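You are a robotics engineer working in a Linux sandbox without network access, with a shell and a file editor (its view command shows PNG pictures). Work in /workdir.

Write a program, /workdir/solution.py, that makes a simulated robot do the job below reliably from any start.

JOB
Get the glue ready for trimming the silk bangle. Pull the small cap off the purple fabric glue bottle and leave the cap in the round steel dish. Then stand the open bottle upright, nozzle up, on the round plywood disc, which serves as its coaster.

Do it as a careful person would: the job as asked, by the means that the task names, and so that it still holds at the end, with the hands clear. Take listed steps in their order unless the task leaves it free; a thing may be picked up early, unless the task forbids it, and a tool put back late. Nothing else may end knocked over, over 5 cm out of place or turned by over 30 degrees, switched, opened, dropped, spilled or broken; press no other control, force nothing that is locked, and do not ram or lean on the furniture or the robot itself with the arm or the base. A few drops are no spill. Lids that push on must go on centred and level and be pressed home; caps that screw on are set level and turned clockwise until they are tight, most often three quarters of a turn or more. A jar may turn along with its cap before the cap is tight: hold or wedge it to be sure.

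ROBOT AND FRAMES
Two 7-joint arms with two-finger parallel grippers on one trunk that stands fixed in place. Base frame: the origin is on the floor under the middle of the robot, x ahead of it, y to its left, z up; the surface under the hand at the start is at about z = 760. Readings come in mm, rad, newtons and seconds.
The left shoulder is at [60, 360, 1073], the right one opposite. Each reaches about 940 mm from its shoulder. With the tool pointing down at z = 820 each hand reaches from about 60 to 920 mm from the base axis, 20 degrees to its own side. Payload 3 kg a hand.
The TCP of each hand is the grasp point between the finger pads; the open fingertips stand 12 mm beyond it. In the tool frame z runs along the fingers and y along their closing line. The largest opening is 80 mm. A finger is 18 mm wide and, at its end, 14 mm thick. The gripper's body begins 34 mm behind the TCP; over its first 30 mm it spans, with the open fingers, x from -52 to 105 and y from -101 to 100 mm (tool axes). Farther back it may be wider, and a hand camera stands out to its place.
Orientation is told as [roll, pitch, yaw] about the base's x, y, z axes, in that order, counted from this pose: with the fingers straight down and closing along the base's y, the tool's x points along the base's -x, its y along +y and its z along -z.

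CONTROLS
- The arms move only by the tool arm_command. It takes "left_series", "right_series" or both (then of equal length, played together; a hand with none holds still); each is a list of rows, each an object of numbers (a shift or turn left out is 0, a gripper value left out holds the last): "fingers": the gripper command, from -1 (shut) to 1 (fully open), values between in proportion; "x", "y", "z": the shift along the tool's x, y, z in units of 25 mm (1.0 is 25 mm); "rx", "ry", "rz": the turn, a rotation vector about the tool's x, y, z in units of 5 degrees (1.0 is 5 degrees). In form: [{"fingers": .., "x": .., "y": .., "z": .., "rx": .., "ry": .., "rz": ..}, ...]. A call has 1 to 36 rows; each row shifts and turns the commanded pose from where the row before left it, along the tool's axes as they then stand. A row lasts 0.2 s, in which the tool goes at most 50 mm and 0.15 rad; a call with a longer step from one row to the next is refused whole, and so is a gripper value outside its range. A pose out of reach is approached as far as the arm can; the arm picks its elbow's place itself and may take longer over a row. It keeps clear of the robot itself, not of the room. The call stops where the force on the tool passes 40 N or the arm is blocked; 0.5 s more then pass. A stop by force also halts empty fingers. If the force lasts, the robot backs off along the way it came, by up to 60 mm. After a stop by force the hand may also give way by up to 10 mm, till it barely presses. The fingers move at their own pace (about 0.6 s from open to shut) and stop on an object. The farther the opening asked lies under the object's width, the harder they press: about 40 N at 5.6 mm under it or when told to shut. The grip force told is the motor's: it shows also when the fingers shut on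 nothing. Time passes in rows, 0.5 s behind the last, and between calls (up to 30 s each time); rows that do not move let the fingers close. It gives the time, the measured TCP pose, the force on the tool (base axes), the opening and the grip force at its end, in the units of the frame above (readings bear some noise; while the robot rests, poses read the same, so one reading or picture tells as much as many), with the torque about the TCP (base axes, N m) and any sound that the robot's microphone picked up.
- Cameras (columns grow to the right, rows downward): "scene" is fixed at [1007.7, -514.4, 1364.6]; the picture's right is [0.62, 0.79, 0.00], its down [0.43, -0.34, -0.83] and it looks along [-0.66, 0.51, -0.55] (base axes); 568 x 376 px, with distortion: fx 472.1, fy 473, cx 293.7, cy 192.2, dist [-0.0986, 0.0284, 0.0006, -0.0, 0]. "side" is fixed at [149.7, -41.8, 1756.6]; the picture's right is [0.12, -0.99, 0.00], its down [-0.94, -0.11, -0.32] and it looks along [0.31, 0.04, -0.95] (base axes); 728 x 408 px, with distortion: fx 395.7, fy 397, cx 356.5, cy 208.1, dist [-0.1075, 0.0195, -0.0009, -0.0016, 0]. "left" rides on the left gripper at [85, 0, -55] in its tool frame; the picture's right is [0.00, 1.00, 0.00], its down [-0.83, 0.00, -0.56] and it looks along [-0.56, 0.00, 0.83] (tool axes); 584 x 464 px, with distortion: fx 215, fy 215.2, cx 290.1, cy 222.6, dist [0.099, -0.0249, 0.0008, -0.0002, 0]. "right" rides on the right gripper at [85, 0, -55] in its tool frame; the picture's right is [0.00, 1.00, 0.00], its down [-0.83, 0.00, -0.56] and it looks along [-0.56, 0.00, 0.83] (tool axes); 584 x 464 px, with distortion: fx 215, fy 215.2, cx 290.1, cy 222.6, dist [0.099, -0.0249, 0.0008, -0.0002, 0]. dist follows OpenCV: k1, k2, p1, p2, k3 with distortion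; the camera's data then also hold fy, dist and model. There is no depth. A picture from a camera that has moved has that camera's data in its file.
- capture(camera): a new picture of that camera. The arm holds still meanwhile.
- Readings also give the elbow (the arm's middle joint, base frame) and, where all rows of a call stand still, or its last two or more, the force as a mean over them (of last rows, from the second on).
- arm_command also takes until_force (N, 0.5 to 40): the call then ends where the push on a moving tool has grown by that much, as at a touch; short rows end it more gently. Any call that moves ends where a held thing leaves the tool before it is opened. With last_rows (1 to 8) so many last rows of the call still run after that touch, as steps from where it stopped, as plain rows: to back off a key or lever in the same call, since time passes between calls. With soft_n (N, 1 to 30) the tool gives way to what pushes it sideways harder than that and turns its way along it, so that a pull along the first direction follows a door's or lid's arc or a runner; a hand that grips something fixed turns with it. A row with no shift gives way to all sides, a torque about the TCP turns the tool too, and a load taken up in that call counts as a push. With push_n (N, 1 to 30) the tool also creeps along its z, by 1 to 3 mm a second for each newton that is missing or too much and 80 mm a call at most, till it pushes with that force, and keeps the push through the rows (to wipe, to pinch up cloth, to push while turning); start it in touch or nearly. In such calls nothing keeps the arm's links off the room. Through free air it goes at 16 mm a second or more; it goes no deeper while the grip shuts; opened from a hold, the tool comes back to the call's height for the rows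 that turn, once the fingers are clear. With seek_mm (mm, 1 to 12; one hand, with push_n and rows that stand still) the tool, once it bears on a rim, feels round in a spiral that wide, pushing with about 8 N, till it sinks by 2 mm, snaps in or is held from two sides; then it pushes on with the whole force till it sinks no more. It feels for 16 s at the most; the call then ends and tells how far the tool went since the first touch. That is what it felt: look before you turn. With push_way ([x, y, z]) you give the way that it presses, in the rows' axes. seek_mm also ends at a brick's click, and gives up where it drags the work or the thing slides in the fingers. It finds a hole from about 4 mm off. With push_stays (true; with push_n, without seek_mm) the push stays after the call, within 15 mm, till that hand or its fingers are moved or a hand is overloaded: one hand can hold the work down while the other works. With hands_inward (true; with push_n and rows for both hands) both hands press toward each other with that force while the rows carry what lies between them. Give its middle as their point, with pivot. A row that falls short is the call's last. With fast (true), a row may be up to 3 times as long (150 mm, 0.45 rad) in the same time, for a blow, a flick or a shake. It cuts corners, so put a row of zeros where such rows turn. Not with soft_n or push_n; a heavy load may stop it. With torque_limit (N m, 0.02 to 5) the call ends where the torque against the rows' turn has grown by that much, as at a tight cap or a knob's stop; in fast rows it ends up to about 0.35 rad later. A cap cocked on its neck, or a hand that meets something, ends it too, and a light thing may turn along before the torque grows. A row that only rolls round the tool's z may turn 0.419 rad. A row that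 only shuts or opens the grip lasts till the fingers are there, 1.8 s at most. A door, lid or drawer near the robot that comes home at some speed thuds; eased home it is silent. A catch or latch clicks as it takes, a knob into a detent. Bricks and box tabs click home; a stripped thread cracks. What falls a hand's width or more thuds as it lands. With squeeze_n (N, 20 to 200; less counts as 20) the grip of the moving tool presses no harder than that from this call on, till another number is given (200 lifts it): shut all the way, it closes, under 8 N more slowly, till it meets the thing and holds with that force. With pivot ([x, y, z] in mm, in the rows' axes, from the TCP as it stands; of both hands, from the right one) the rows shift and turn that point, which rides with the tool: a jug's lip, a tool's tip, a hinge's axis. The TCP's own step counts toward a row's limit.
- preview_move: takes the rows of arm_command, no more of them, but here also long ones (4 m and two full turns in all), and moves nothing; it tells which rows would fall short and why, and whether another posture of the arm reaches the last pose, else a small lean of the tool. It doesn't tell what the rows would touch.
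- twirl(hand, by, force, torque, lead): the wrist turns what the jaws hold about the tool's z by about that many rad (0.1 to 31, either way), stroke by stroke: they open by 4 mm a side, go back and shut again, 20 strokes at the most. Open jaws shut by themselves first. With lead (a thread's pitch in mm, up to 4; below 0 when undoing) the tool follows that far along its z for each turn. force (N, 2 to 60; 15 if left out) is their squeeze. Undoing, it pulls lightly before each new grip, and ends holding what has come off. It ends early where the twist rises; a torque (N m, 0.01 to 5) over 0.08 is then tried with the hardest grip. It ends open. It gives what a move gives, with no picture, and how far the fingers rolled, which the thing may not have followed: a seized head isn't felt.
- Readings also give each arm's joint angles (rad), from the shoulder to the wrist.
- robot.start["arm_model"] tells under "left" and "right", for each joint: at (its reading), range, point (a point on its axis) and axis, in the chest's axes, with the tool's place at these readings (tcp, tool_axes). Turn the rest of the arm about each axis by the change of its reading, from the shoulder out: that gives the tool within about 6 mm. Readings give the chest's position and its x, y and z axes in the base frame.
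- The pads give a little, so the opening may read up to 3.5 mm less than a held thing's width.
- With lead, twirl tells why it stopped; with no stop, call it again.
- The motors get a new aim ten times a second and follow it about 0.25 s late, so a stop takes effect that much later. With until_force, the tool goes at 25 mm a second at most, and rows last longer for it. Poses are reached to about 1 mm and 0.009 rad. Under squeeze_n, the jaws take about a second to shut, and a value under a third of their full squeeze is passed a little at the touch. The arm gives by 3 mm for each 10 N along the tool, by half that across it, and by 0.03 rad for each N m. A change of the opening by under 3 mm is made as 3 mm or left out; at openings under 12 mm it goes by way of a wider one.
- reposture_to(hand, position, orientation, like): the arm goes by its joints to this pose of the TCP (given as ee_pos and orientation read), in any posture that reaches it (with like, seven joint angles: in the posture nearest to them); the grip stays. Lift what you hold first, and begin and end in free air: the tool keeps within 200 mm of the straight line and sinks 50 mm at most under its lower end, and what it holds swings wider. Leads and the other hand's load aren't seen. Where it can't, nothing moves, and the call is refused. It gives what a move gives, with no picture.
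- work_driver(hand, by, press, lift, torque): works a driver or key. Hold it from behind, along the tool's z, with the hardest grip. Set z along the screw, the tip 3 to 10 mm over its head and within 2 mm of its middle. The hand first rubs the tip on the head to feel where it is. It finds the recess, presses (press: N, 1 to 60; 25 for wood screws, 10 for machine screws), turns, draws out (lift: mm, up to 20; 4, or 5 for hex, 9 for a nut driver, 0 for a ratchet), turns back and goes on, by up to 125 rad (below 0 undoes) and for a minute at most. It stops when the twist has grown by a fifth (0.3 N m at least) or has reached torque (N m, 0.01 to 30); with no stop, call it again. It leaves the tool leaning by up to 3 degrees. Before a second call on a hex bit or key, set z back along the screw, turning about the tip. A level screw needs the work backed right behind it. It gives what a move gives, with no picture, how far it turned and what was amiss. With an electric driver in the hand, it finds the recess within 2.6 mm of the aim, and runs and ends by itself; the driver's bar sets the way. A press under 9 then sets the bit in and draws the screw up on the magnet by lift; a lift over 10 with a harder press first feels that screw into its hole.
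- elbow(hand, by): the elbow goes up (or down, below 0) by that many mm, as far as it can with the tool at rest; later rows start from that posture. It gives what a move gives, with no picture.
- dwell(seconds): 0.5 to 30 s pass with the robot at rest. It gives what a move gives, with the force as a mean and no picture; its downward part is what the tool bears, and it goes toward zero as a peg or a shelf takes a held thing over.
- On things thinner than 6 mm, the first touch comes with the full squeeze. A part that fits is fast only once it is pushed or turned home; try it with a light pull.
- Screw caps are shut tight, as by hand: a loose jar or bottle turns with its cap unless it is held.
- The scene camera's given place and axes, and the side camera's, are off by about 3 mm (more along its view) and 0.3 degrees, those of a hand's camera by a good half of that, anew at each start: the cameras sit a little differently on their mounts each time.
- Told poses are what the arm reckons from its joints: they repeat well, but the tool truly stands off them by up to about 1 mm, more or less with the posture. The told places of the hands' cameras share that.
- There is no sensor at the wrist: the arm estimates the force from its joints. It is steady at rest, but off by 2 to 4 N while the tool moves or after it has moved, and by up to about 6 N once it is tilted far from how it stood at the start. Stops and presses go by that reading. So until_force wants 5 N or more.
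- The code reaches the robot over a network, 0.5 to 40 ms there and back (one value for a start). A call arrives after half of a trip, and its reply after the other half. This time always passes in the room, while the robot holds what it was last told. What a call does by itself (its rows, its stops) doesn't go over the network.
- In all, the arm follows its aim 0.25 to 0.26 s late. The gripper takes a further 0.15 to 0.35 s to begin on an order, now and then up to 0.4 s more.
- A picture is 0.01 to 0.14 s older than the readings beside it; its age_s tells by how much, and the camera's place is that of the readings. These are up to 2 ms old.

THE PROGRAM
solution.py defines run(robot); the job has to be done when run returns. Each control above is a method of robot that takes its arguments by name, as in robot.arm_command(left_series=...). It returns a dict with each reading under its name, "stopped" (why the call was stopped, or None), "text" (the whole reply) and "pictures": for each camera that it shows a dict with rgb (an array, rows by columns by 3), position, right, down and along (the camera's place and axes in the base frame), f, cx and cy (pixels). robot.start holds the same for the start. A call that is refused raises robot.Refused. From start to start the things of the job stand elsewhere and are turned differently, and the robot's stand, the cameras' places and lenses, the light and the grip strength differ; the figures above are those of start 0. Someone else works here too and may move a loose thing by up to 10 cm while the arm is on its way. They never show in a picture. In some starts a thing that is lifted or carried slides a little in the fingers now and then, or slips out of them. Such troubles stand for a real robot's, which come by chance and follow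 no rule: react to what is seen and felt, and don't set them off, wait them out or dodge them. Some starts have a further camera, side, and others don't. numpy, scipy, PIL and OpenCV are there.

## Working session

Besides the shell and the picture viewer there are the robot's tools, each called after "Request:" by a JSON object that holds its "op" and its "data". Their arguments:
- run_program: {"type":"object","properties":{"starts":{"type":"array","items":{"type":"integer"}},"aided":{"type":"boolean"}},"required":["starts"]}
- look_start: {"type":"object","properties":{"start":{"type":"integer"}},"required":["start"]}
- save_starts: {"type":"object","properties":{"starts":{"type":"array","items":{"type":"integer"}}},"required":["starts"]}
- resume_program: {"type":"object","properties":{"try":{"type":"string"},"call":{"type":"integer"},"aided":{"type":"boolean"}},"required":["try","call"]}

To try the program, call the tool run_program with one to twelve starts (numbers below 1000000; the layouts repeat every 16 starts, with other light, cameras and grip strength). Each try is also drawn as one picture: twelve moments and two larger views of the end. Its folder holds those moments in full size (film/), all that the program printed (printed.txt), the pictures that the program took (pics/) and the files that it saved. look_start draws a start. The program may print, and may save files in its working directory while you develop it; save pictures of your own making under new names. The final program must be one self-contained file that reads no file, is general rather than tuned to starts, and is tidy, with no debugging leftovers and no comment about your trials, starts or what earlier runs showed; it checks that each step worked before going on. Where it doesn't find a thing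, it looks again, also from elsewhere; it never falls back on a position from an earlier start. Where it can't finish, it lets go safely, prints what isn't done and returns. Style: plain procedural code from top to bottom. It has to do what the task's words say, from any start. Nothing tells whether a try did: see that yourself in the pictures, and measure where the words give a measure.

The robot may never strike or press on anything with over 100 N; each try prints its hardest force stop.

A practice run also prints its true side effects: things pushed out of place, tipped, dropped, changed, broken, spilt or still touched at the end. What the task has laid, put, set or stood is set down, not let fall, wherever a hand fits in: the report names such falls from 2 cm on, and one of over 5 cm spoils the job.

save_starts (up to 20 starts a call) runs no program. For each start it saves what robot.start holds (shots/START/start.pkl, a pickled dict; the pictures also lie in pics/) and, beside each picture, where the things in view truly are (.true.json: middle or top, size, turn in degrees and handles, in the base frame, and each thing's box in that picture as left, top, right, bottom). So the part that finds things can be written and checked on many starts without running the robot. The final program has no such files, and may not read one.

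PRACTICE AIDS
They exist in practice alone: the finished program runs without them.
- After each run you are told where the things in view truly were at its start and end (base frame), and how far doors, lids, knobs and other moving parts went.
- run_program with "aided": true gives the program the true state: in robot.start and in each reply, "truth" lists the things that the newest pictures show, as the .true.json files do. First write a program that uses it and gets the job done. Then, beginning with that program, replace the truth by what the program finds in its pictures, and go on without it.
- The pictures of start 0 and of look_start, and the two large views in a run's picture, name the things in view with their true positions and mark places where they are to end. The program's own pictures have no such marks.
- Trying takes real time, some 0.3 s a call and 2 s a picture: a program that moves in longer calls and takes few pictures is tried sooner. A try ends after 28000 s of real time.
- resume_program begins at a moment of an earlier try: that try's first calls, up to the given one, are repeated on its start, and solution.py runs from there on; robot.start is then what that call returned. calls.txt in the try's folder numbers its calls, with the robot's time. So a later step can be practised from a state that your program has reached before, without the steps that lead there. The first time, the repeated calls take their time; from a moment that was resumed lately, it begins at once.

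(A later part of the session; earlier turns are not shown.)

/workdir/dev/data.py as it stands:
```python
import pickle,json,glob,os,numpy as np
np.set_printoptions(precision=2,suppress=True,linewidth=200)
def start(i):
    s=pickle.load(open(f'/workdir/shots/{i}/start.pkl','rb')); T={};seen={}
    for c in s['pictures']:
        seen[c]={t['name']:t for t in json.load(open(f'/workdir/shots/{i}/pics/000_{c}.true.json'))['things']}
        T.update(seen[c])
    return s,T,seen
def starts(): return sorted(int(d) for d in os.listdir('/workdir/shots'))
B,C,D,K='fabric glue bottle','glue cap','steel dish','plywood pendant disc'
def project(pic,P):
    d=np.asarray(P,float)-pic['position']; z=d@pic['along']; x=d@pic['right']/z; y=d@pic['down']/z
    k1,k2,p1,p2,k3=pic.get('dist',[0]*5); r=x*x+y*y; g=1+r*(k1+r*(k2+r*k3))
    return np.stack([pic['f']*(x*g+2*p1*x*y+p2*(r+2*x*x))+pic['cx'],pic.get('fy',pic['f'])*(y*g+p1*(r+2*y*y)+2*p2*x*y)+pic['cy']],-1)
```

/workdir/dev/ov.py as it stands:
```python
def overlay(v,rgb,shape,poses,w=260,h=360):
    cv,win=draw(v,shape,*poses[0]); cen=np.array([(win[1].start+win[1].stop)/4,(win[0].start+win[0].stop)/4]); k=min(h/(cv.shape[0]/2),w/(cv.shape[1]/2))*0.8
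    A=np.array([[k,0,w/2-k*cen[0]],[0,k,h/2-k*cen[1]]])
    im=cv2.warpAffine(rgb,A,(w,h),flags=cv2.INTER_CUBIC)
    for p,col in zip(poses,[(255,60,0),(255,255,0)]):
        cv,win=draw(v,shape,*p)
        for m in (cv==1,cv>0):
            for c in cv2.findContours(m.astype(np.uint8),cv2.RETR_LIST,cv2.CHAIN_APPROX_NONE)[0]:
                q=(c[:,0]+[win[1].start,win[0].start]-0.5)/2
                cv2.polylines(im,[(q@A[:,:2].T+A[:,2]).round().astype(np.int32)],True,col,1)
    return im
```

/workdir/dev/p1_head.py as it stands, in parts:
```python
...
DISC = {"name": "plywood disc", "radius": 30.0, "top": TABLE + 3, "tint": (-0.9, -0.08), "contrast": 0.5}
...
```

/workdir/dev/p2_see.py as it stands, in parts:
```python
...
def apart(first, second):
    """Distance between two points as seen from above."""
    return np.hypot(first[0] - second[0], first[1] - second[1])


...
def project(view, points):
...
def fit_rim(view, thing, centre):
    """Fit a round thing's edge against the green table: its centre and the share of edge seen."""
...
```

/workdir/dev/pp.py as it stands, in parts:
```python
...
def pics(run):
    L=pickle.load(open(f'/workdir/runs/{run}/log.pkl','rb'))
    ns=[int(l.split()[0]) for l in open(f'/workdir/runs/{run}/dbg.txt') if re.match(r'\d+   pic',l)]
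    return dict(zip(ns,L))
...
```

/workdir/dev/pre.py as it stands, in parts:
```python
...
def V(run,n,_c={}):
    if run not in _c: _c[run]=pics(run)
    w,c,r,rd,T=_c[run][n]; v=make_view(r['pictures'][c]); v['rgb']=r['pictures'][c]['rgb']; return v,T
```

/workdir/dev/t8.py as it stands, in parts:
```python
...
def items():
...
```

```bash
cd /workdir; cat dev/p3_move.py
```

```text
# ---------------------------------------------------------------- moving the hands

def tool_axes(yaw, pitch, roll=0.0):
    return turn("xyz", [roll, pitch, yaw]) @ TOOL_DOWN


def position_of(hand):
    return np.array(readings[hand + "_ee_pos"], float)


def attitude_of(hand):
    """(yaw, pitch, roll) in degrees."""
    roll, pitch, yaw = np.degrees(readings[hand + "_orientation"])
    return np.array([(yaw - LEAST_YAW[hand]) % 360 + LEAST_YAW[hand], pitch, roll])


def tool_of(hand):
    return tool_axes(*attitude_of(hand))


def grips(hand, thing):
    least, most = WIDTHS[thing]
    return least < readings[hand + "_grip_width"] < most and readings[hand + "_finger_force"] > 5


def holds(hand):
    """Whether the left hand has the cap, or the right hand the bottle."""
    return grips(hand, LOADS[hand])


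def look(robot, *cameras):
    return [make_view(robot.capture(camera=camera)["pictures"][camera]) for camera in cameras]


def look_everywhere(robot):
    return look(robot, *robot.start["pictures"])


def command(robot, hand, rows, **options):
    """Play rows on one hand. Returns whether they ended at a touch that was asked for."""
    held = [side for side in LOADS if holds(side) and not (side == hand and "fingers" in rows[0])]
    reply = robot.arm_command(**{hand + "_series": rows}, **options)
    readings.update(reply, heard=reply.get("heard") or "")
    stop = readings["stopped"] or ""
    for side in held:
        if not holds(side):
            known[LOADS[side]] = position_of(side)
            raise Trouble(f"the {LOADS[side]} slipped out of the {side} hand")
    if stop and "as much as was asked" not in stop:
        raise Trouble(stop)
    return bool(stop)


def move(robot, hand, position, attitude=None, step=30.0, must_arrive=True, **options):
    """Go in a straight line while turning evenly, and settle. Returns whether a touch ended it."""
    start, first = position_of(hand), attitude_of(hand)
    last = first if attitude is None else np.array([*attitude, 0.0])
    count = int(max(np.linalg.norm(position - start) / step, np.linalg.norm(last - first) / 6)) + 1
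    tools = [tool_axes(*angles) for angles in np.linspace(first, last, count + 1)]
    rows = []
    for before, after in zip(tools, tools[1:]):
        shift = before.T @ (position - start) / count / 25
        twist = Rotation.from_matrix(before.T @ after).as_rotvec(degrees=True) / 5
        rows.append(dict(zip(("x", "y", "z", "rx", "ry", "rz"), map(float, [*shift, *twist]))))
    rows += [{}, {}]
    for begin in range(0, len(rows), 36):
        if command(robot, hand, rows[begin:begin + 36], **options):
            return True
    miss = Rotation.from_matrix(tools[-1].T @ tool_of(hand)).magnitude()
    if must_arrive and (np.linalg.norm(position - position_of(hand)) > 8 or miss > 0.08):
        known["cramped"] = hand
        raise Trouble(f"the {hand} hand fell short of its aim")
    return False


def open_to(robot, hand, width):
    if abs(readings[hand + "_grip_width"] - width) > 3 or holds(hand):
        command(robot, hand, [{"fingers": width / 40 - 1}, {}])


def shut(robot, hand, thing):
    """Shut the fingers. Returns whether they got the thing."""
    command(robot, hand, [{"fingers": -1}, {}, {}], squeeze_n=SQUEEZE)
    return grips(hand, thing)


def back_off(robot, hand, distance):
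    move(robot, hand, position_of(hand) - distance * tool_of(hand)[:, 2], step=20, must_arrive=False)


def rise(robot, hand):
    if position_of(hand)[2] < TRAVEL_HEIGHT - 30:
        move(robot, hand, at_height(position_of(hand), TRAVEL_HEIGHT), must_arrive=False)


def travel(robot, hand, position, attitude=(0.0, 0.0)):
    """Go up, across and down, so that the hand passes over all that stands on the table."""
    rise(robot, hand)
    move(robot, hand, at_height(position, max(position[2], TRAVEL_HEIGHT)), attitude, step=40)
    if position[2] < TRAVEL_HEIGHT:
        move(robot, hand, position, attitude)


def held_bottle():
    """The bottle in the right hand as last seen there: (middle of its bottom, way to its nozzle)."""
    base, axis = known["hold"]
    return position_of("right") + tool_of("right") @ base, tool_of("right") @ axis


def note_hold(base, axis):
    known["hold"] = tool_of("right").T @ (base - position_of("right")), tool_of("right").T @ axis


def grip_slant():
    """By how many degrees the right hand points down when the bottle in it is upright."""
    axis = known["hold"][1]
    return np.degrees(np.arctan2(-axis[2], axis[0]))


def carry(robot, bottom, **options):
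    """Bring the held bottle's bottom to a point, as upright as a hand pointing down allows."""
    attitude = SIDEWAYS_YAW, 90 - max(grip_slant(), 6.0)
    position = bottom - tool_axes(*attitude) @ known["hold"][0]
    return move(robot, "right", position, attitude, **options)


def carry_over(robot, point):
    """Carry the upright bottle, clear of the dish, until it is above a point."""
    bottom = held_bottle()[0]
    if bottom[2] < CARRY_HEIGHT - 15:
        carry(robot, at_height(bottom, CARRY_HEIGHT), step=15)
    if apart(bottom, point) > 3:
        carry(robot, at_height(point, CARRY_HEIGHT))


def make_way_for(robot, hand, point):
    """Take the other hand out to its own side if it is near where this one is to work."""
    if hand == "right":
        if position_of("left")[1] < min(point[1] + 320, 580) or position_of("left")[2] < 950:
            travel(robot, "left", np.array([450, np.clip(point[1] + 350, 350, 600), 1040]))
    elif holds("right"):
        if position_of("right")[1] > max(point[1] - 225, -430):
            carry_over(robot, [position_of("right")[0], max(point[1] - 250, -450)])
    elif position_of("right")[1] > max(point[1] - 320, -530):
        travel(robot, "right", np.array([450, np.clip(point[1] - 350, -550, -250), 1040]))


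def unwind(robot, hand):
    """Take an arm that is at the end of its reach or of a joint back to its first posture."""
    position, orientation, joints = ([float(value) for value in robot.start[hand + key]]
                                     for key in ("_ee_pos", "_orientation", "_joint angles"))
    rise(robot, hand)
    make_way_for(robot, hand, position)
    readings.update(robot.reposture_to(hand=hand, position=position, orientation=orientation, like=joints))


def search(robot, hand, finder, around, name):
    """Look for a thing with all cameras, then with one hand's camera from places round a point."""
    found = finder(look_everywhere(robot))
    for ahead, aside in ((0, 0), (0, 200), (130, 0), (0, -200), (130, 300), (130, -300), (-90, 100)):
        if found is not None:
            return found
        inward = 1 if hand == "right" else -1
        station = np.array([np.clip(around[0] + ahead, 400, 700),
                            inward * np.clip(inward * (around[1] + aside), -480, 220), TRAVEL_HEIGHT])
        make_way_for(robot, hand, station)
        travel(robot, hand, station)
        found = finder(look_everywhere(robot))
    if found is None:
        raise NotFound(f"the {name} is nowhere to be seen")
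    return found
```

```bash
cd /workdir; cat dev/p4_job.py
```

```text
# ---------------------------------------------------------------- the bottle

def bottle_shape():
    return OPEN_BOTTLE if known["cap off"] else CAPPED_BOTTLE


def free_spot(wish):
    """A place on the table near the wished one, within both hands' reach, with room round it."""
    x, y, room = known["room"]
    for thing in (DISH, DISC):
        centre = known[thing["name"]]
        room = np.minimum(room, np.hypot(x - centre[0], y - centre[1]) - thing["radius"])
    score = np.minimum(room, 120) - 0.25 * np.hypot(x - wish[0], y - wish[1])
    score[(x < 440) | (x > 640) | (y < -280) | (y > 100)] = -np.inf
    best = np.unravel_index(score.argmax(), score.shape)
    return np.array([x[best], y[best], TABLE])


def work_spot():
    """A free place for handling the bottle, far enough from the dish for the left hand to get there."""
    return free_spot([530, min(0, known[DISH["name"]][1] - 250)])


def choose_grip(base, axis, height):
    """How to take the bottle: (hand, distance from its bottom, yaw, pitch).

    The right hand, with its camera on the nozzle's side, can then stand it up. Where that hand or
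    its wrist doesn't get so far, the bottle is taken in another way, only to lay it better.
    """
    if axis[2] > 0.7:
        return "right", height, SIDEWAYS_YAW, 90 - GRIP_SLANT
    yaw = (bearing(-axis) + 60) % 360 - 60
    wrist = base + height * axis - 200 * tool_axes(yaw, -GRIP_SLANT)[:, 2]
    if apart(wrist, RIGHT_SHOULDER) > WRIST_REACH and not holds("left"):
        return "left", height - 10, (yaw + 90) % 180 - 90, -GRIP_SLANT
    if yaw > 210:
        return "right", height - 20, yaw - 180, 0.0
    return "right", height, yaw, -GRIP_SLANT


def close_in_on_bottle(robot, base, axis, height):
    """Bring a hand near the bottle, following it until two close looks agree.

    Returns that hand, the point and the attitude for its grasp, and the bottle's pose.
    """
    near = False
    for _ in range(6):
        if not near:
            hand, reach, yaw, pitch = choose_grip(base, axis, height)
            make_way_for(robot, hand, base + reach * axis)
        stand_off = base + reach * axis - (65 if near else 130) * tool_axes(yaw, pitch)[:, 2]
        (move if near else travel)(robot, hand, stand_off, (yaw, pitch))
        found = find_bottle(look(robot, hand), bottle_shape())
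        if found is None:
            raise Trouble("the bottle is no longer where it was seen")
        shift, swing = np.linalg.norm(found[0] - base), angle(found[1], axis)
        yaw += (bearing(found[1]) - bearing(axis) + 180) % 360 - 180
        base, axis = found
        known["bottle"] = base
        if near and shift < 5 and swing < 4:
            return hand, base + reach * axis, (yaw, pitch), found
        near = shift < 20 and swing < 10
    raise Trouble("the bottle doesn't lie still")


def lay_bottle_down(robot, hand, spot, attitude):
    """Lay the bottle, held level, on a spot, with the hand turned to that attitude."""
    move(robot, hand, at_height(spot, position_of(hand)[2]), attitude)
    move(robot, hand, spot + (BOTTLE_RADIUS + 12) * UP, step=10)
    move(robot, hand, spot + (BOTTLE_RADIUS - 2) * UP, step=2, until_force=6)
    known["bottle"] = spot
    open_to(robot, hand, 60)
    back_off(robot, hand, 100)


def grip_bottle(robot):
    """Find the bottle on the table and grip it. Returns the hand that has it."""
    open_to(robot, "right", 80)
    base, axis = search(robot, "right", lambda views: find_bottle(views, bottle_shape()),
                        known["bottle"], "glue bottle")
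    # If something was in the fingers' way before, try with a narrower hand at another place.
    shift, width = ((0, 60), (5, 50), (-12, 50))[known["misses"] % 3]
    hand, grasp, attitude, (base, axis) = close_in_on_bottle(robot, base, axis, GRIP_HEIGHT + shift)
    open_to(robot, hand, width)
    move(robot, hand, grasp - 45 * tool_axes(*attitude)[:, 2], attitude)
    move(robot, hand, grasp, attitude, step=3, until_force=7)
    if np.linalg.norm(position_of(hand) - grasp) > 7:
        known["misses"] += 1
        raise Trouble("something is in the way of the fingers")
    if not shut(robot, hand, "bottle"):
        raise Trouble("the fingers missed the bottle")
    note_hold(base, axis)
    return hand


def points_down(hand):
    return attitude_of(hand)[1] < 45


def hold_bottle(robot):
    """See to it that the right hand holds the bottle upright."""
    for _ in range(3):
        hand = "right" if holds("right") else grip_bottle(robot)
        if not points_down(hand):
            return
        spot, height, (yaw, pitch, _) = work_spot(), CARRY_HEIGHT + BOTTLE_RADIUS, attitude_of(hand)
        make_way_for(robot, hand, spot)
        move(robot, hand, at_height(position_of(hand), height), step=10)
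        if hand == "left":
            lay_bottle_down(robot, hand, spot, (yaw, pitch))
        elif known["hold"][1][0] < 0:
            lay_bottle_down(robot, hand, spot, (150.0, 0.0))
        else:
            move(robot, hand, at_height(spot, height), (0.0, pitch))
            carry(robot, at_height(spot, CARRY_HEIGHT))
            return
    raise Trouble("the bottle isn't in the hand")


def check_hold(views):
    """Measure how the bottle sits in the right hand now."""
    base, axis = fit_held(views, bottle_shape(), *held_bottle(), position_of("right"), tool_of("right"))
    note_hold(base, axis)
    known["bottle"] = base


def lower_bottle(robot, point):
    """Lower the upright bottle on to a point until it touches."""
    known["bottle"] = point
    carry(robot, point + 10 * UP, step=10)
    for depth in (4, 8, 12):
        touched = carry(robot, point - depth * UP, step=1.5, until_force=6)
        if touched and held_bottle()[0][2] < point[2] + 5:
            break


def release_bottle(robot):
    open_to(robot, "right", 70)
    back_off(robot, "right", 50)
    move(robot, "right", position_of("right") - 50 * tool_of("right")[:, 2] + 40 * UP)


def stand_bottle_on_table(robot, spot):
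    carry_over(robot, spot)
    lower_bottle(robot, spot)
    release_bottle(robot)


def regrip_if_askew(robot):
    """If the bottle has slid too far to work with, stand it on the table to take it anew."""
    base, axis = known["hold"]
    if not (-2 < grip_slant() < 24 and 62 < -base @ axis < 92):
        spot = free_spot(position_of("right"))
        make_way_for(robot, "right", spot)
        stand_bottle_on_table(robot, spot)
        raise Trouble("the bottle slid in the fingers and is taken anew")


# ---------------------------------------------------------------- step 1: pull the cap off

def cap_is_on(view):
    base, axis = held_bottle()
    return purple_share(view, LOOSE_CAP, base + CAP_MIDDLE * axis, axis) > 0.2


def held_cap():
    base, axis = held_bottle()
    return base + CAP_MIDDLE * axis


def grip_cap(robot):
    """Bring the left hand to the cap on the held bottle and shut its fingers on it."""
    way = tool_axes(*CAP_ATTITUDE)[:, 2]
    open_to(robot, "left", 80)
    move(robot, "left", held_cap() - 130 * way, CAP_ATTITUDE)
    check_hold(look(robot, "left", "right"))
    regrip_if_askew(robot)
    carry(robot, held_bottle()[0])
    open_to(robot, "left", 36)
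    move(robot, "left", held_cap() - 50 * way, CAP_ATTITUDE)
    check_hold(look(robot, "left", "right"))
    move(robot, "left", held_cap() - 30 * way, CAP_ATTITUDE)
    move(robot, "left", held_cap(), CAP_ATTITUDE, step=4, until_force=8)
    if np.linalg.norm(held_cap() - position_of("left")) > 5 or not shut(robot, "left", "cap"):
        raise Trouble("the fingers missed the cap")


def pull_cap_off(robot):
    hold_bottle(robot)
    spot = known["cap"] = work_spot()
    make_way_for(robot, "right", spot)
    carry_over(robot, spot)
    views = look(robot, "right")
    known["cap off"] = not cap_is_on(views[0])
    if known["cap off"]:
        return
    check_hold(views)
    regrip_if_askew(robot)
    carry(robot, spot + 12 * UP, step=5, until_force=8)
    grip_cap(robot)
    try:
        move(robot, "left", position_of("left") + 33 * held_bottle()[1], CAP_ATTITUDE, step=3)
    finally:
        known["cap off"] = "pop" in readings["heard"]
    move(robot, "left", position_of("left") + [0, 45, 0], CAP_ATTITUDE, step=15)
    move(robot, "left", at_height(position_of("left"), TABLE + 75) + [0, 65, 0], CAP_ATTITUDE, step=20)
    known["cap off"] = not cap_is_on(look(robot, "right")[0])
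    if not known["cap off"]:
        raise Trouble("the cap is still on the bottle")


# ---------------------------------------------------------------- step 2: leave the cap in the dish

def in_dish(point):
    return apart(point, known[DISH["name"]]) < 0.6 * DISH["radius"]  # its wall mirrors the cap


def find_loose_cap(views):
    """The cap in the dish or on the table: (its middle, way to its tip), or None."""
    dish = find_round(views, DISH)
    if dish is not None:
        known[DISH["name"]] = dish
    return find_cap(views, DISH_FLOOR, in_dish) or find_cap(views, TABLE, lambda spot: not in_dish(spot))


def pick_up_cap(robot):
    """Find the fallen cap and take it with the left hand. Returns whether the fingers got it."""
    open_to(robot, "left", 80)
    middle, axis = search(robot, "left", find_loose_cap, known["cap"], "cap")
    for _ in range(5):
        attitude = (0.0 if axis[2] > 0.7 else (bearing(axis) + 135) % 180 - 135), 0.0
        make_way_for(robot, "left", middle)
        (move if apart(position_of("left"), middle) < 40 else travel)(robot, "left", middle + 75 * UP, attitude)
        found = find_loose_cap(look(robot, "left"))
        if found is None:
            raise Trouble("the cap is no longer where it was seen")
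        still = apart(found[0], middle) < 3 and angle(found[1], axis) < 10
        middle, axis = found
        known["cap"] = middle
        if still:
            break
    floor = middle - (CAP_HALF_LENGTH if axis[2] > 0.7 else CAP_RADIUS) * UP
    open_to(robot, "left", 24)
    move(robot, "left", floor + 50 * UP, attitude)
    if move(robot, "left", floor + 14 * UP, attitude, step=2, until_force=6):
        back_off(robot, "left", 2)
    if not shut(robot, "left", "cap"):
        open_to(robot, "left", 24)
    move(robot, "left", position_of("left") + 60 * UP, step=15)
    return holds("left")


def locate_dish(robot):
    """Hold the left hand low over the dish, following the dish until it is right below."""
    dish = known[DISH["name"]]
    close = True
    for _ in range(7):
        make_way_for(robot, "left", dish)
        move(robot, "left", dish + ([0, 0, 30] if close else [70, 0, 90]), (0.0, 0.0))
        views = look(robot, "left")
        found = round_near(views[0], DISH, dish)
        if found is None:
            found = find_round(views, DISH)
        if found is None and close:
            close = False
            continue
        if found is None:
            found = search(robot, "left", lambda views: find_round(views, DISH), dish, DISH["name"])
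        shift = apart(found, dish)
        dish = known[DISH["name"]] = found
        if close and shift < 6:
            return dish
        close = shift < 30
    raise Trouble("the dish doesn't stay in place")


def set_cap_down(robot):
    """Lower the cap to the dish's floor and let go of it."""
    dish = known["cap"] = locate_dish(robot)
    move(robot, "left", at_height(dish, DISH_FLOOR + 30), (0.0, 0.0), step=4, until_force=7)
    if move(robot, "left", at_height(dish, DISH_FLOOR + 15), (0.0, 0.0), step=1.5, until_force=6):
        back_off(robot, "left", 2)
    if position_of("left")[2] > DISH_FLOOR + 25:
        back_off(robot, "left", 50)
        raise Trouble("the hand met something above the dish's floor")
    open_to(robot, "left", 22)
    back_off(robot, "left", 50)
    move(robot, "left", dish + [40, 0, 100], (0.0, 0.0))


def leave_cap_in_dish(robot):
    if holds("right") or not holds("left") or apart(known["bottle"], known[DISH["name"]]) < 230:
        hold_bottle(robot)  # in the hand, it can be kept out of the way
    if holds("left") or pick_up_cap(robot):
        set_cap_down(robot)
    known["cap"] = search(robot, "left", find_loose_cap, known["cap"], "cap")[0]
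    if not in_dish(known["cap"]):
        raise Trouble("the cap isn't in the dish")
    known["cap in dish"] = True


# ---------------------------------------------------------------- step 3: stand the bottle on the disc

def bring_bottle_over_disc(robot):
    """Hold the bottle just above the disc while the left hand watches. Returns the disc's centre."""
    disc = known[DISC["name"]]
    for _ in range(5):
        post = at_height(disc - 115 * heading(WATCH_ATTITUDE[0]), TABLE + 165)
        if position_of("left")[1] < max(disc[1], position_of("right")[1]) + 95:
            make_way_for(robot, "right", max(disc, position_of("right"), key=lambda point: point[1]))
        carry_over(robot, disc)
        open_to(robot, "left", 80)
        (move if apart(position_of("left"), post) < 60 else travel)(robot, "left", post, WATCH_ATTITUDE)
        views = look(robot, "left", "right")
        check_hold(views)
        regrip_if_askew(robot)
        found = find_round(views[:1], DISC)
        if found is None:
            found = search(robot, "left", lambda views: find_round(views, DISC), disc, DISC["name"])
        shift, disc = apart(found, disc), found
        known[DISC["name"]] = disc
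        if shift < 25 and apart(position_of("left"), post) < 10:
            carry(robot, disc + 15 * UP, step=10)
            views = look(robot, "left", "right")
            check_hold(views)
            if round_near(views[0], DISC, disc) is not None:
                return disc
    raise Trouble("the disc doesn't stay in place")


def centre_bottle_on_disc(robot, disc):
    """Lower the bottle on to the disc, and anew until one picture shows it in the disc's middle."""
    aim = disc
    for _ in range(4):
        lower_bottle(robot, aim)
        view = look(robot, "left")[0]
        seen = round_near(view, DISC, disc)
        if seen is None:
            break
        base, axis = fit_resting(view, OPEN_BOTTLE, seen, held_bottle()[1])
        if apart(base, seen) < 3.5:
            return
        aim = aim + at_height(seen - base, 0)
        move(robot, "right", position_of("right") + 8 * UP, step=4)
    raise Trouble("the bottle didn't come down in the middle of the disc")


def stands_on_disc(view, disc):
    """Whether the view shows the bottle standing wholly on the disc."""
    _, base, axis = fit_standing([view], OPEN_BOTTLE, disc)
    seen = round_near(view, DISC, disc)
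    return (seen is not None and purple_share(view, OPEN_BOTTLE, base, axis) > 0.5
            and apart(base, seen) < DISC["radius"] - BOTTLE_RADIUS - 3)


def stand_bottle_on_disc(robot):
    hold_bottle(robot)
    disc = bring_bottle_over_disc(robot)
    centre_bottle_on_disc(robot, disc)
    release_bottle(robot)
    if not any(stands_on_disc(view, disc) for view in look(robot, "left", "right")):
        raise Trouble("the bottle doesn't stand wholly on the disc")
    known["bottle on disc"] = True


# ---------------------------------------------------------------- the job

def survey(robot):
    """Look over the table from above and note where the things are."""
    travel(robot, "left", np.array([450.0, 260.0, 1060.0]))
    travel(robot, "right", np.array([450.0, -160.0, 1060.0]))
    views = look_everywhere(robot)
    known["room"] = measure_room(views)
    known["bottle"] = np.array([600.0, 0.0, TABLE])
    for thing in (DISH, DISC):
        centre = find_round(views, thing)
        if centre is None:
            centre = search(robot, "left", lambda views: find_round(views, thing),
                            known["bottle"] - [100, 0, 0], thing["name"])
        known[thing["name"]] = centre
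    known["surveyed"] = True


def get_clear(robot):
    """Open the hands that hold nothing and draw them out from wherever they are."""
    readings.update(robot.dwell(seconds=1.5))
    if holds("left") and not known["cap off"]:
        known["cap off"] = holds("right") and not cap_is_on(look(robot, "right")[0])
        if not known["cap off"]:
            open_to(robot, "left", 36)
    for hand, width in (("left", 24), ("right", 60)):
        if not holds(hand) and position_of(hand)[2] < TRAVEL_HEIGHT - 30:
            opening = readings[hand + "_grip_width"]
            open_to(robot, hand, 60 if grips(hand, "bottle") else max(opening, width))
            back_off(robot, hand, 80)
    if holds("left") and not points_down("left") and apart(position_of("left"), position_of("right")) < 100:
        move(robot, "left", position_of("left") + 20 * UP, step=10)
        back_off(robot, "left", 110)
    hand = known.pop("cramped", None)
    if hand and not holds(hand):
        unwind(robot, hand)


def put_everything_down(robot):
    """Set whatever is still held on the table."""
    if holds("left"):
        spot = free_spot(position_of("left"))
        make_way_for(robot, "left", spot)
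        travel(robot, "left", spot + 40 * UP)
        move(robot, "left", spot + 17 * UP, step=2, until_force=6)
        open_to(robot, "left", 30)
        back_off(robot, "left", 100)
    if holds("right"):
        spot = free_spot(position_of("right") - [0, 150, 0])
        make_way_for(robot, "right", spot)
        if points_down("right"):
            lay_bottle_down(robot, "right", spot, None)
        else:
            stand_bottle_on_table(robot, spot)


def withdraw(robot):
    """Put down what is held and lift both hands clear of the things."""
    for _ in range(3):
        try:
            put_everything_down(robot)
            for hand, outward in (("left", 60), ("right", -20)):
                aim = at_height(position_of(hand), TRAVEL_HEIGHT) + [0, outward, 0]
                move(robot, hand, aim, must_arrive=False)
            return
        except (Trouble, robot.Refused) as trouble:
            print("While withdrawing:", trouble)


STEPS = (("surveyed", survey, "find the things"),
         ("cap off", pull_cap_off, "pull the cap off the bottle"),
         ("cap in dish", leave_cap_in_dish, "leave the cap in the steel dish"),
         ("bottle on disc", stand_bottle_on_disc, "stand the bottle on the plywood disc"))


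def run(robot):
    readings.update(robot.start, heard="")
    known.clear()
    known.update({goal: False for goal, _, _ in STEPS}, misses=0)
    troubled = False
    for _ in range(30):
        try:
            if troubled:
                get_clear(robot)
                troubled = False
            steps = [step for goal, step, _ in STEPS if not known[goal]]
            if not steps:
                break
            steps[0](robot)
        except (Trouble, robot.Refused) as trouble:
            print("Trying again:", trouble)
            troubled = True
        except NotFound as reason:
            print("Giving up:", reason)
            break
    withdraw(robot)
    undone = [words for goal, _, words in STEPS if not known[goal]]
    print("Not done: " + "; ".join(undone) if undone else "The job is done.")
```

```bash
cd /workdir; cat dev/dbg.py dev/hook.py dev/scen.py dev/build.sh dev/pre.py dev/sm.py dev/lg.sh dev/pp.py dev/ed.py; ls runs
```

```text
# ======== debug wrapper (logs only)
import pickle as _pk, sys as _sys
_run=run
_LOG=[]; _T={}; _F=[None]
def _w(*a): print(*a,file=_F[0],flush=True)
def _who():
    f=_sys._getframe(2); n=[]
    while f and f.f_code.co_name!='run':
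        if f.f_code.co_name not in('command','move','look','<listcomp>'): n.append(f.f_code.co_name)
        f=f.f_back
    return '<'.join(n[:2])
def _r(v): return np.round(np.asarray(v,float),0).astype(int).tolist()
class _Spy:
    def __init__(s,r): s.r=r; s.start=r.start; s.Refused=r.Refused; s.n=0
    def __getattr__(s,name):
        def call(**kw):
            if 'HOOK' in globals(): HOOK(s,name,kw,_who())
            out=getattr(s.r,name)(**kw); s.n+=1
            for t in out.get('truth',[]): _T[t['name']]=t
            if name=='capture':
                c=kw['camera']; _LOG.append((_who(),c,out,{k:v for k,v in readings.items() if k not in('pictures','truth')},dict(_T)))
                _w(s.n,'  pic',c,_who(),[(t['name'][-4:],_r(t['centre']),t['tilt']) for t in out.get('truth',[]) if t['name'] in('fabric glue bottle','glue cap','steel dish','plywood pendant disc')])
            elif name=='arm_command':
                h='left' if 'left_series' in kw else 'right'
                _w(s.n,out['t'],h[0].upper(),_who(),_r(out[h+'_ee_pos']),_r(np.degrees(out[h+'_orientation'])),'F',_r(out[h+'_wrist_force']),'w',out['left_grip_width'],out['right_grip_width'],'q',np.round(out[h+'_joint angles'],1).tolist(),out.get('heard',''),(out['stopped'] or '')[:110])
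            else: _w(s.n,name)
            return out
        return call
_note=note_hold
def note_hold(base,axis):
    _note(base,axis); b=_T.get('fabric glue bottle')
    _w('    hold h=%.1f slant=%.1f'%(-known['hold'][0]@known['hold'][1],grip_slant()),b and 'err %s tilt %.1f/%d'%(np.round(base+73*axis-b['centre'],1),angle(axis,UP),b['tilt']))
_fr=fit_resting
def fit_resting(view,shape,base,axis):
    b,a=_fr(view,shape,base,axis); _w('    resting off',np.round(b-base,1),np.round(np.degrees(a[:2]),1)); return b,a
def run(robot):
    _F[0]=open('dbg.txt','w'); _LOG.clear(); _T.clear()
    try: _run(_Spy(robot))
    finally: _pk.dump(_LOG,open('log.pkl','wb'))


# ======== forced mishaps
_H={'n':{},'robot':None}
def _drop(s,hand,width=80):
    _w('    HOOK drop',hand); readings.update(s.r.arm_command(**{hand+'_series':[{'fingers':width/40-1},{},{},{},{}]})); known[LOADS[hand]]=position_of(hand); raise Trouble('HOOK')
def _once(key='done'):
    if _H['n'].get(key): return False
    _H['n'][key]=1; return True
def HOOK(s,name,kw,who):
    if _H['robot'] is not s:
        _H.update(robot=s,n={})
        _H['sc']=SCEN.get([t for t in s.start['truth'] if t['name']=='steel dish'][0]['centre'][1],lambda *a:None)
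    k=who.split('<')[0]+(':pic' if name=='capture' else ''); _H['n'][k]=_H['n'].get(k,0)+1
    _H['sc'](s,k,_H['n'][k],who)
def lay(yaw,xy=None):
    def f(s,k,n,who):              # leave the bottle lying elsewhere
        if holds('right') and position_of('right')[2]>815 and _once():
            sp=work_spot() if xy is None else xy; make_way_for(s.r,'right',sp)
            move(s.r,'right',at_height(sp,829),(yaw,-12)); move(s.r,'right',at_height(sp,781),(yaw,-12),step=8); _drop(s,'right',60)
    return f
def drop_at(hand,key,count):
    def f(s,k,n,who):
        if k==key and n>=count and holds(hand) and _once(): _drop(s,hand,40 if hand=='left' else 70)
    return f
def shift_known(name,d,key):       # as if the thing had been moved since it was seen
    def f(s,k,n,who):
        if k==key and _once(): known[name]=known[name]+np.array([*d,0]); _w('    HOOK shift',name)
    return f
def both(*fs):
    return lambda *a:[f(*a) for f in fs]
def no_side(s,k,n,who): s.start['pictures'].pop('side',None)
def after_pop(hand):
    def f(s,k,n,who):
        if known['cap off'] and holds(hand) and _once('pop'): _drop(s,hand,40 if hand=='left' else 70)
    return f
def at_dish(s,k,n,who):
    if known['cap off'] and _once('d'): known['steel dish']=known['steel dish']+np.array([-60,70,0]); _w('    HOOK shift dish')
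def at_disc(s,k,n,who):
    if known['cap in dish'] and _once('k'): known['plywood disc']=known['plywood disc']+np.array([50,-80,0]); _w('    HOOK shift disc')
SCEN={167.0:both(no_side,at_dish,at_disc),287.0:lay(240),406.0:lay(0,(690,172)),374.0:both(no_side,after_pop('left')),305.0:after_pop('right'),261.0:both(no_side,lay(100))}
#!/bin/bash
cd /workdir; cat dev/p1_head.py dev/p2_see.py dev/p3_move.py dev/p4_job.py > solution.py
for f in "$@"; do cat dev/$f.py >> solution.py; done
python3 -c "import ast;ast.parse(open('solution.py').read())"
import sys,time,pickle,glob; sys.path.insert(0,'/workdir/dev')
from data import B,C,D,K
from pp import pics
exec(open('/workdir/dev/p1_head.py').read()+open('/workdir/dev/p2_see.py').read()+open('/workdir/dev/ov.py').read())
from PIL import Image
np.set_printoptions(precision=2,suppress=True,linewidth=200,sign=' ')
def V(run,n,_c={}):
    if run not in _c: _c[run]=pics(run)
    w,c,r,rd,T=_c[run][n]; v=make_view(r['pictures'][c]); v['rgb']=r['pictures'][c]['rgb']; return v,T
"""short summary of runs: python3 dev/sm.py 006"""
import sys,glob,pickle,re,numpy as np
sys.path.insert(0,'/workdir/dev')
from data import B,C,D,K
for d in sorted(glob.glob('/workdir/runs/%s*'%sys.argv[1]),key=lambda d:int(d.split('start')[-1].split('_')[0])):
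    t=open(d+'/dbg.txt').read().splitlines()
    L=pickle.load(open(d+'/log.pkl','rb')); T0=L[3][4]; T=L[-1][4]
    last=[l for l in t if re.match(r'\d+ [\d.]+ [LR] ',l)][-1].split()
    s='%s calls %s t %s'%(d.split('/')[-1],last[0],last[1])
    if B in T:
        s+=' off %s tilt %d cap %s'%((np.array(T[B]['centre'])-T[K]['centre'])[:2],T[B]['tilt'],(np.array(T[C]['centre'])-T[D]['centre']))
        for n in (D,K):
            m=np.array(T[n]['centre'])-T0[n]['centre']
            if abs(m).max()>3: s+=' MOVED %s %s'%(n[:5],m)
    cl=[l[4][B]['centre'] for l in L if l[0].startswith('close_in')][:2]
    if cl and abs(np.array(cl[-1])-T0[B]['centre']).max()>3: s+=' BOTTLE MOVED %s'%(np.array(cl[-1])-T0[B]['centre'])
    print(s)
    for l in t:
        if 'resting' in l or ('stopped' in l and 'as much as' not in l) or 'thud' in l: print('     ',re.sub(r'q \[.*?\]','',l)[:190])
#!/bin/bash
# lg.sh run from to
awk -v a=$2 -v b=$3 '/^[0-9]/{n=$1} n>=a&&n<=b' /workdir/runs/$1/dbg.txt | grep -v "pic \(scene\|side\)" | sed "s/, ('dish[^)]*)//;s/, ('disc[^)]*)//;s/('dish[^)]*)//;s/the commanded pose.*//;s/look_everywhere<//;s/<[a-z_]* \[/ [/" | cut -c1-210
"""pictures by call number: pp.py run:n,n run:n ..."""
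import sys,pickle,re,numpy as np,cv2
from PIL import Image
def pics(run):
    L=pickle.load(open(f'/workdir/runs/{run}/log.pkl','rb'))
    ns=[int(l.split()[0]) for l in open(f'/workdir/runs/{run}/dbg.txt') if re.match(r'\d+   pic',l)]
    return dict(zip(ns,L))
if __name__=='__main__':
    ims=[]
    for a in sys.argv[1:]:
        run,ns=a.split(':'); P=pics(run)
        for n in ns.split(','):
            w,c,r,rd,T=P[int(n)]; im=cv2.resize(r['pictures'][c]['rgb'],(520,414)).copy(); cv2.putText(im,f'{run} {n}',(4,16),0,0.5,(255,255,0),1); ims.append(im)
    while len(ims)%3 and len(ims)>3: ims.append(ims[0]*0)
    Image.fromarray(np.vstack([np.hstack(ims[i:i+3]) for i in range(0,len(ims),3)])).save('/workdir/pics/o.png')
def sub(p,old,new):
    s=open(p).read(); assert s.count(old)==1,(p,old,s.count(old)); open(p,'w').write(s.replace(old,new))
def between(p,a,b,new):
    s=open(p).read(); i=s.index(a); j=s.index(b,i+1); open(p,'w').write(s[:i]+new+s[j:])
H,S,M,J=('/workdir/dev/p%s.py'%n for n in('1_head','2_see','3_move','4_job'))
002_start2
003_start0
003_start1
003_start3
003_start4
003_start5
003_start6
005_start0
005_start1
005_start7
005_start8
006_start10
006_start11
006_start12
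006_start13
006_start14
006_start15
006_start2
006_start6
006_start9
007_start10
007_start12
007_start15
007_start2
007_start9
008_start18
008_start20
008_start25
008_start26
008_start28
008_start31
```

```bash
cd /workdir; dev/lg.sh 008_start28 92 125; python3 dev/pp.py 008_start28:107,104; cat > /tmp/a.py <<'E'
exec(open('/workdir/dev/pre.py').read())
v,T=V('008_start28',107)
c=np.array(T[K]['centre'],float); c[2]=763
print(c)
for dx in (-8,-4,0,4,8):
  for dy in (-8,-4,0,4,8):
    f,s=fit_rim(v,DISC,c+[dx,dy,0]); print(dx,dy,f-c,round(s,2))
E
python3 /tmp/a.py
```

```text
92   pic left search [('ttle', [540, 1, 850], 1), (' cap', [416, 406, 772], 94)]
94 145.3 R carry [539, 2, 887] [0, 78, -90] F [-1, 0, 2] w 21.8 38.1 q [-0.4, 0.7, 0.9, 2.2, 1.5, 0.8, 0.4]  
95 147.5 R carry [389, 13, 887] [2, 78, -88] F [-2, 0, 1] w 21.8 38.1 q [-0.5, 0.6, 1.1, 2.5, 1.9, 0.8, 0.1]  
96 149.2 L open_to [448, 406, 892] [0, 0, 0] F [0, 0, -1] w 80.0 38.1 q [0.5, -0.1, -0.7, 2.8, -0.2, 0.5, 0.0]  
97 150.9 L rise [448, 406, 1010] [0, 0, 0] F [0, 1, 0] w 80.0 38.1 q [0.4, -0.5, -0.6, 2.6, -0.3, 0.9, 0.1]  
98 154.3 L travel [341, 116, 1010] [0, -30, -65] F [0, 1, 1] w 80.0 38.1 q [1.1, -0.7, -0.6, 3.0, -0.3, 0.3, -0.3]  
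99 155.8 L travel [341, 115, 925] [0, -30, -65] F [-2, 0, 1] w 80.0 38.1 q [1.4, -0.4, -1.0, 3.0, -0.6, -0.1, -0.1]  
100   pic left bring_bottle_over_disc [('ttle', [389, 13, 885], 0), (' cap', [416, 406, 772], 94)]
101   pic right bring_bottle_over_disc [('ttle', [389, 13, 885], 0), (' cap', [416, 406, 772], 94)]
    hold h=79.2 slant=12.8 err [ 1.3 -0.8 -4.4] tilt 0.6/0
102 157.8 R carry [389, 21, 857] [-1, 77, -91] F [-3, 1, 1] w 80.0 38.1 q [-0.4, 0.7, 1.0, 2.5, 1.9, 0.8, 0.0]  
103   pic left bring_bottle_over_disc [('ttle', [390, 21, 855], 1), (' cap', [416, 406, 772], 94)]
104   pic right bring_bottle_over_disc [('ttle', [390, 21, 855], 1), (' cap', [416, 406, 772], 94)]
    hold h=78.9 slant=10.9 err [ 0.8  0.7 -4.1] tilt 2.2/1
105 159.2 R carry [390, 19, 853] [1, 79, -89] F [-2, 1, 1] w 80.0 38.1 q [-0.4, 0.7, 1.0, 2.5, 1.9, 0.8, 0.0]  
106 162.3 R carry [390, 19, 838] [0, 79, -90] F [-1, 0, 2] w 80.0 38.1 q [-0.4, 0.8, 0.9, 2.4, 1.9, 0.8, -0.0]  stopped in row 12 (right hand): the force on the tool changed by as much as was asked; 
107   pic left centre_bottle_on_disc [('ttle', [390, 19, 836], 1), (' cap', [416, 406, 772], 94)]
108 dwell
109 165.5 L back_off [333, 133, 959] [0, -30, -65] F [-1, -1, 1] w 80.0 38.1 q [1.3, -0.7, -1.1, 3.0, -1.0, 0.2, 0.1]  
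110 167.2 R carry [389, 19, 888] [0, 79, -90] F [-3, 0, 0] w 80.0 38.1 q [-0.5, 0.6, 1.0, 2.5, 1.9, 0.8, 0.1]  
111 168.6 L bring_bottle_over_disc [341, 124, 925] [0, -30, -65] F [0, 1, 1] w 80.0 38.1 q [1.4, -0.4, -1.1, 3.0, -1.0, -0.0, 0.1]  
112   pic left bring_bottle_over_disc [('ttle', [390, 19, 886], 1), (' cap', [416, 406, 772], 94)]
113   pic right bring_bottle_over_disc [('ttle', [390, 19, 886], 1), (' cap', [416, 406, 772], 94)]
    hold h=79.0 slant=12.7 err [ 0.7 -0.7 -3.7] tilt 2.0/1
114 170.7 R carry [389, 22, 858] [0, 77, -90] F [-2, 0, 0] w 80.0 38.1 q [-0.4, 0.7, 1.0, 2.5, 1.9, 0.8, 0.0]  
115   pic left bring_bottle_over_disc [('ttle', [390, 21, 853], 0), (' cap', [416, 406, 772], 94)]
116   pic right bring_bottle_over_disc [('ttle', [390, 21, 853], 0), (' cap', [416, 406, 772], 94)]
    hold h=82.2 slant=13.2 err [-0.1  2.2 -4.6] tilt 1.3/0
117 172.1 R carry [391, 19, 855] [0, 77, -89] F [-2, 0, 2] w 80.0 38.1 q [-0.4, 0.7, 1.0, 2.5, 1.9, 0.8, 0.0]  
118 175.0 R carry [391, 19, 842] [0, 77, -90] F [-1, 0, 0] w 80.0 38.1 q [-0.4, 0.7, 0.9, 2.5, 1.9, 0.8, 0.0]  
119 176.3 R carry [391, 18, 840] [0, 77, -90] F [-2, 1, 2] w 80.0 38.1 q [-0.4, 0.7, 0.9, 2.5, 1.9, 0.8, 0.0]  stopped in row 4 (right hand): the force on the tool changed by as much as was asked; 
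120   pic left centre_bottle_on_disc [('ttle', [392, 18, 836], 1), (' cap', [416, 406, 772], 94)]
    resting off [-2.2  4.5  0.9] [-0.6  2.8]
121 177.9 R centre_bottle_on_disc [391, 18, 849] [0, 77, -90] F [0, 1, -1] w 80.0 38.1 q [-0.4, 0.7, 0.9, 2.5, 1.9, 0.8, 0.0]  
122 179.1 R carry [393, 14, 855] [0, 77, -90] F [0, 2, 0] w 80.0 38.1 q [-0.4, 0.7, 1.0, 2.5, 1.9, 0.8, 0.0]  
123 182.0 R carry [394, 14, 842] [-1, 77, -92] F [-2, 1, 2] w 80.0 38.1 q [-0.4, 0.7, 0.9, 2.5, 1.9, 0.8, 0.0]  
124 183.3 R carry [394, 14, 841] [2, 77, -88] F [-2, 1, 2] w 80.0 38.1 q [-0.4, 0.7, 0.9, 2.5, 1.9, 0.8, 0.0]  stopped in row 4 (right hand): the force on the tool changed by as much as was asked; 
125   pic left centre_bottle_on_disc [('ttle', [394, 14, 836], 1), (' cap', [416, 406, 772], 94)]
    resting off [0.7 0.8 1. ] [-1.   2.8]
[ 394.   12.  763.]
-8 -8 [-1.57  3.36  0.  ] 0.43
-8 -4 [-1.14  2.84  0.  ] 0.38
-8 0 [-7.6   4.69  0.  ] 0.0
-8 4 [-8.01  4.89  0.  ] 0.0
-8 8 [-8.52  5.28  0.  ] 0.0
-4 -8 [-1.66  3.23  0.  ] 0.48
-4 -4 [-1.29  3.1   0.  ] 0.4
-4 0 [-1.43  3.07  0.  ] 0.4
-4 4 [-8.02  4.95  0.  ] 0.0
-4 8 [-1.74  3.16  0.  ] 0.48
0 -8 [-1.64  3.35  0.  ] 0.48
0 -4 [-1.74  3.36  0.  ] 0.47
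0 0 [-1.52  2.98  0.  ] 0.4
0 4 [-1.77  3.17  0.  ] 0.45
0 8 [-1.73  3.19  0.  ] 0.5
4 -8 [-1.75  3.1   0.  ] 0.47
4 -4 [-1.85  3.4   0.  ] 0.47
4 0 [-1.79  3.23  0.  ] 0.47
4 4 [-1.8   3.21  0.  ] 0.5
4 8 [-1.74  3.12  0.  ] 0.5
8 -8 [  0.47 -12.94   0.  ] 0.25
8 -4 [-1.89  3.33  0.  ] 0.5
8 0 [-1.67  3.21  0.  ] 0.47
8 4 [-1.67  3.28  0.  ] 0.45
8 8 [-1.79  3.6   0.  ] 0.47
```

View /workdir/pics/o.png

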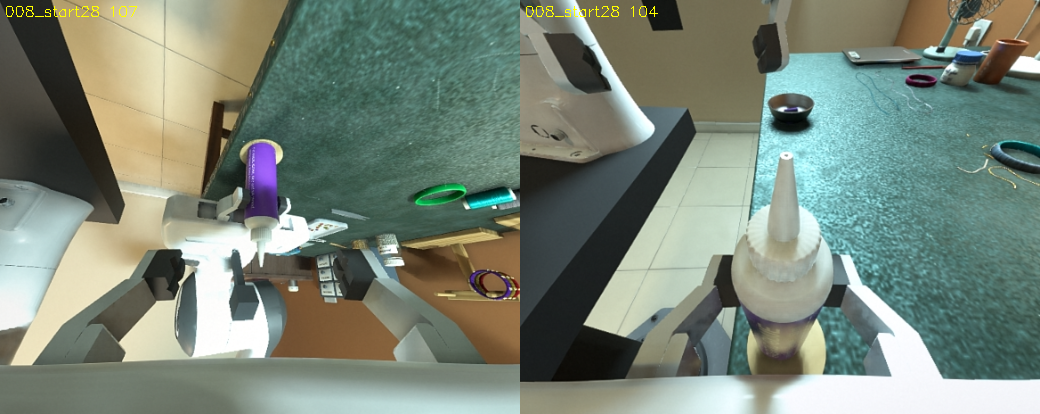

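```bash
cd /workdir; cat > /tmp/a.py <<'E'
exec(open('/workdir/dev/pre.py').read())
import os
rng=np.random.default_rng(0)
tr=[];fa=[]
for d in sorted(glob.glob('/workdir/runs/00[678]*')):
    run=os.path.basename(d); P=pics(run)
    for n,(w,c,r,rd,T) in P.items():
        if c=='left' and (w.startswith('centre_bottle') or w.startswith('stand_bottle_on_disc') or '<stand_bottle_on_disc' in w) and K in T:
            v,T=V(run,n); c0=np.array(T[K]['centre'],float); c0[2]=763
            def rn(c):
                fits=[fit_rim(v,DISC,c+[x,y,0]) for x,y in ((4,0),(0,4),(-4,0),(0,-4))]
                return max(fits,key=lambda f:f[1])
            f,s=rn(c0); tr.append((round(s,2),run,n,w[:20],np.round(f-c0,1)[:2]))
            for k in range(8):
                a=rng.uniform(0,6.28); c=c0+rng.uniform(25,110)*np.array([np.cos(a),np.sin(a),0])
                f,s=rn(c)
                if apart(f,c)<10: fa.append(s)
for t in sorted(tr,key=lambda t:t[0])[:15]: print(t)
print(len(tr),len(fa),np.sort(fa)[-20:])
E
python3 /tmp/a.py
```

```text
(np.float64(0.37), '008_start28', 120, 'centre_bottle_on_dis', array([-0.4,  0.7]))
(np.float64(0.47), '008_start28', 107, 'centre_bottle_on_dis', array([-1.8,  3.2]))
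(np.float64(0.72), '006_start10', 71, 'stand_bottle_on_disc', array([-2.2, -1.9]))
(np.float64(0.73), '006_start10', 67, 'centre_bottle_on_dis', array([-2.1, -1.4]))
(np.float64(0.73), '006_start11', 105, 'stand_bottle_on_disc', array([-3.2,  2.5]))
(np.float64(0.73), '006_start12', 63, 'centre_bottle_on_dis', array([-3.5,  2.3]))
(np.float64(0.73), '006_start15', 63, 'centre_bottle_on_dis', array([-1.8,  4.3]))
(np.float64(0.73), '006_start15', 67, 'stand_bottle_on_disc', array([-1.9,  4.4]))
(np.float64(0.73), '006_start6', 94, 'centre_bottle_on_dis', array([-1.9,  1. ]))
(np.float64(0.73), '006_start6', 98, 'stand_bottle_on_disc', array([-1.8,  0.9]))
(np.float64(0.73), '006_start9', 59, 'bring_bottle_over_di', array([-3.8,  0.8]))
(np.float64(0.73), '006_start9', 63, 'centre_bottle_on_dis', array([-3.8,  0.9]))
(np.float64(0.73), '008_start20', 83, 'stand_bottle_on_disc', array([-3.3,  3.7]))
(np.float64(0.73), '008_start25', 80, 'bring_bottle_over_di', array([-0.6,  3.9]))
(np.float64(0.75), '006_start10', 63, 'bring_bottle_over_di', array([-1.9, -1.6]))
73 385 [ 0.3   0.3   0.3   0.32  0.32  0.33  0.33  0.35  0.35  0.35  0.37  0.37  0.37  0.37  0.37  0.37  0.38  0.48  0.63  0.67]
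```

```bash
cd /workdir; cat > /tmp/a.py <<'E'
exec(open('/workdir/dev/pre.py').read())
ims=[]
for run,n in (('008_start28',107),('008_start28',120),('008_start28',125),('006_start12',63)):
    v,T=V(run,n); c0=np.array(T[K]['centre'],float); c0[2]=763
    u=project(v,c0).astype(int); sl=(slice(u[1]-40,u[1]+40),slice(u[0]-40,u[0]+40))
    a=cv2.resize(v['rgb'][sl],None,fx=4,fy=4,interpolation=cv2.INTER_NEAREST)
    r=np.clip((v['red'][sl]+0.6)*255/1.0,0,255).astype(np.uint8); r=cv2.resize(np.dstack([r]*3),None,fx=4,fy=4,interpolation=cv2.INTER_NEAREST)
    ims.append(np.vstack([a,r]))
    print([ (np.round(f-c0,1),s) for f,s in [fit_rim(v,DISC,c0+[x,y,0]) for x,y in ((4,0),(0,4),(-4,0),(0,-4),(0,0))]])
Image.fromarray(np.hstack(ims)).save('pics/o.png')
E
python3 /tmp/a.py
```

```text
[(array([-1.8,  3.2,  0. ]), np.float64(0.4666666666666667)), (array([-1.8,  3.2,  0. ]), np.float64(0.45)), (array([-1.4,  3.1,  0. ]), np.float64(0.4)), (array([-1.7,  3.4,  0. ]), np.float64(0.4666666666666667)), (array([-1.5,  3. ,  0. ]), np.float64(0.4))]
[(array([-0.5,  0.3,  0. ]), np.float64(0.35)), (array([-0.4,  0.7,  0. ]), np.float64(0.36666666666666664)), (array([-6.8,  3. ,  0. ]), 0.0), (array([-0.1,  0.3,  0. ]), np.float64(0.3333333333333333)), (array([-0.4,  0.5,  0. ]), np.float64(0.36666666666666664))]
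[(array([ 1.4, -3.2,  0. ]), np.float64(0.3)), (array([-4.3,  9. ,  0. ]), np.float64(0.7666666666666667)), (array([-4.2,  8.9,  0. ]), np.float64(0.7666666666666667)), (array([-4.1, -1.3,  0. ]), 0.0), (array([-4.2,  8.9,  0. ]), np.float64(0.7666666666666667))]
[(array([-2.7,  0.1,  0. ]), np.float64(0.48333333333333334)), (array([-3.5,  2.3,  0. ]), np.float64(0.7333333333333333)), (array([-6.2, -4.3,  0. ]), 0.0), (array([ 0.2, -6.7,  0. ]), np.float64(0.38333333333333336)), (array([ 0.4, -6.6,  0. ]), np.float64(0.43333333333333335))]
```

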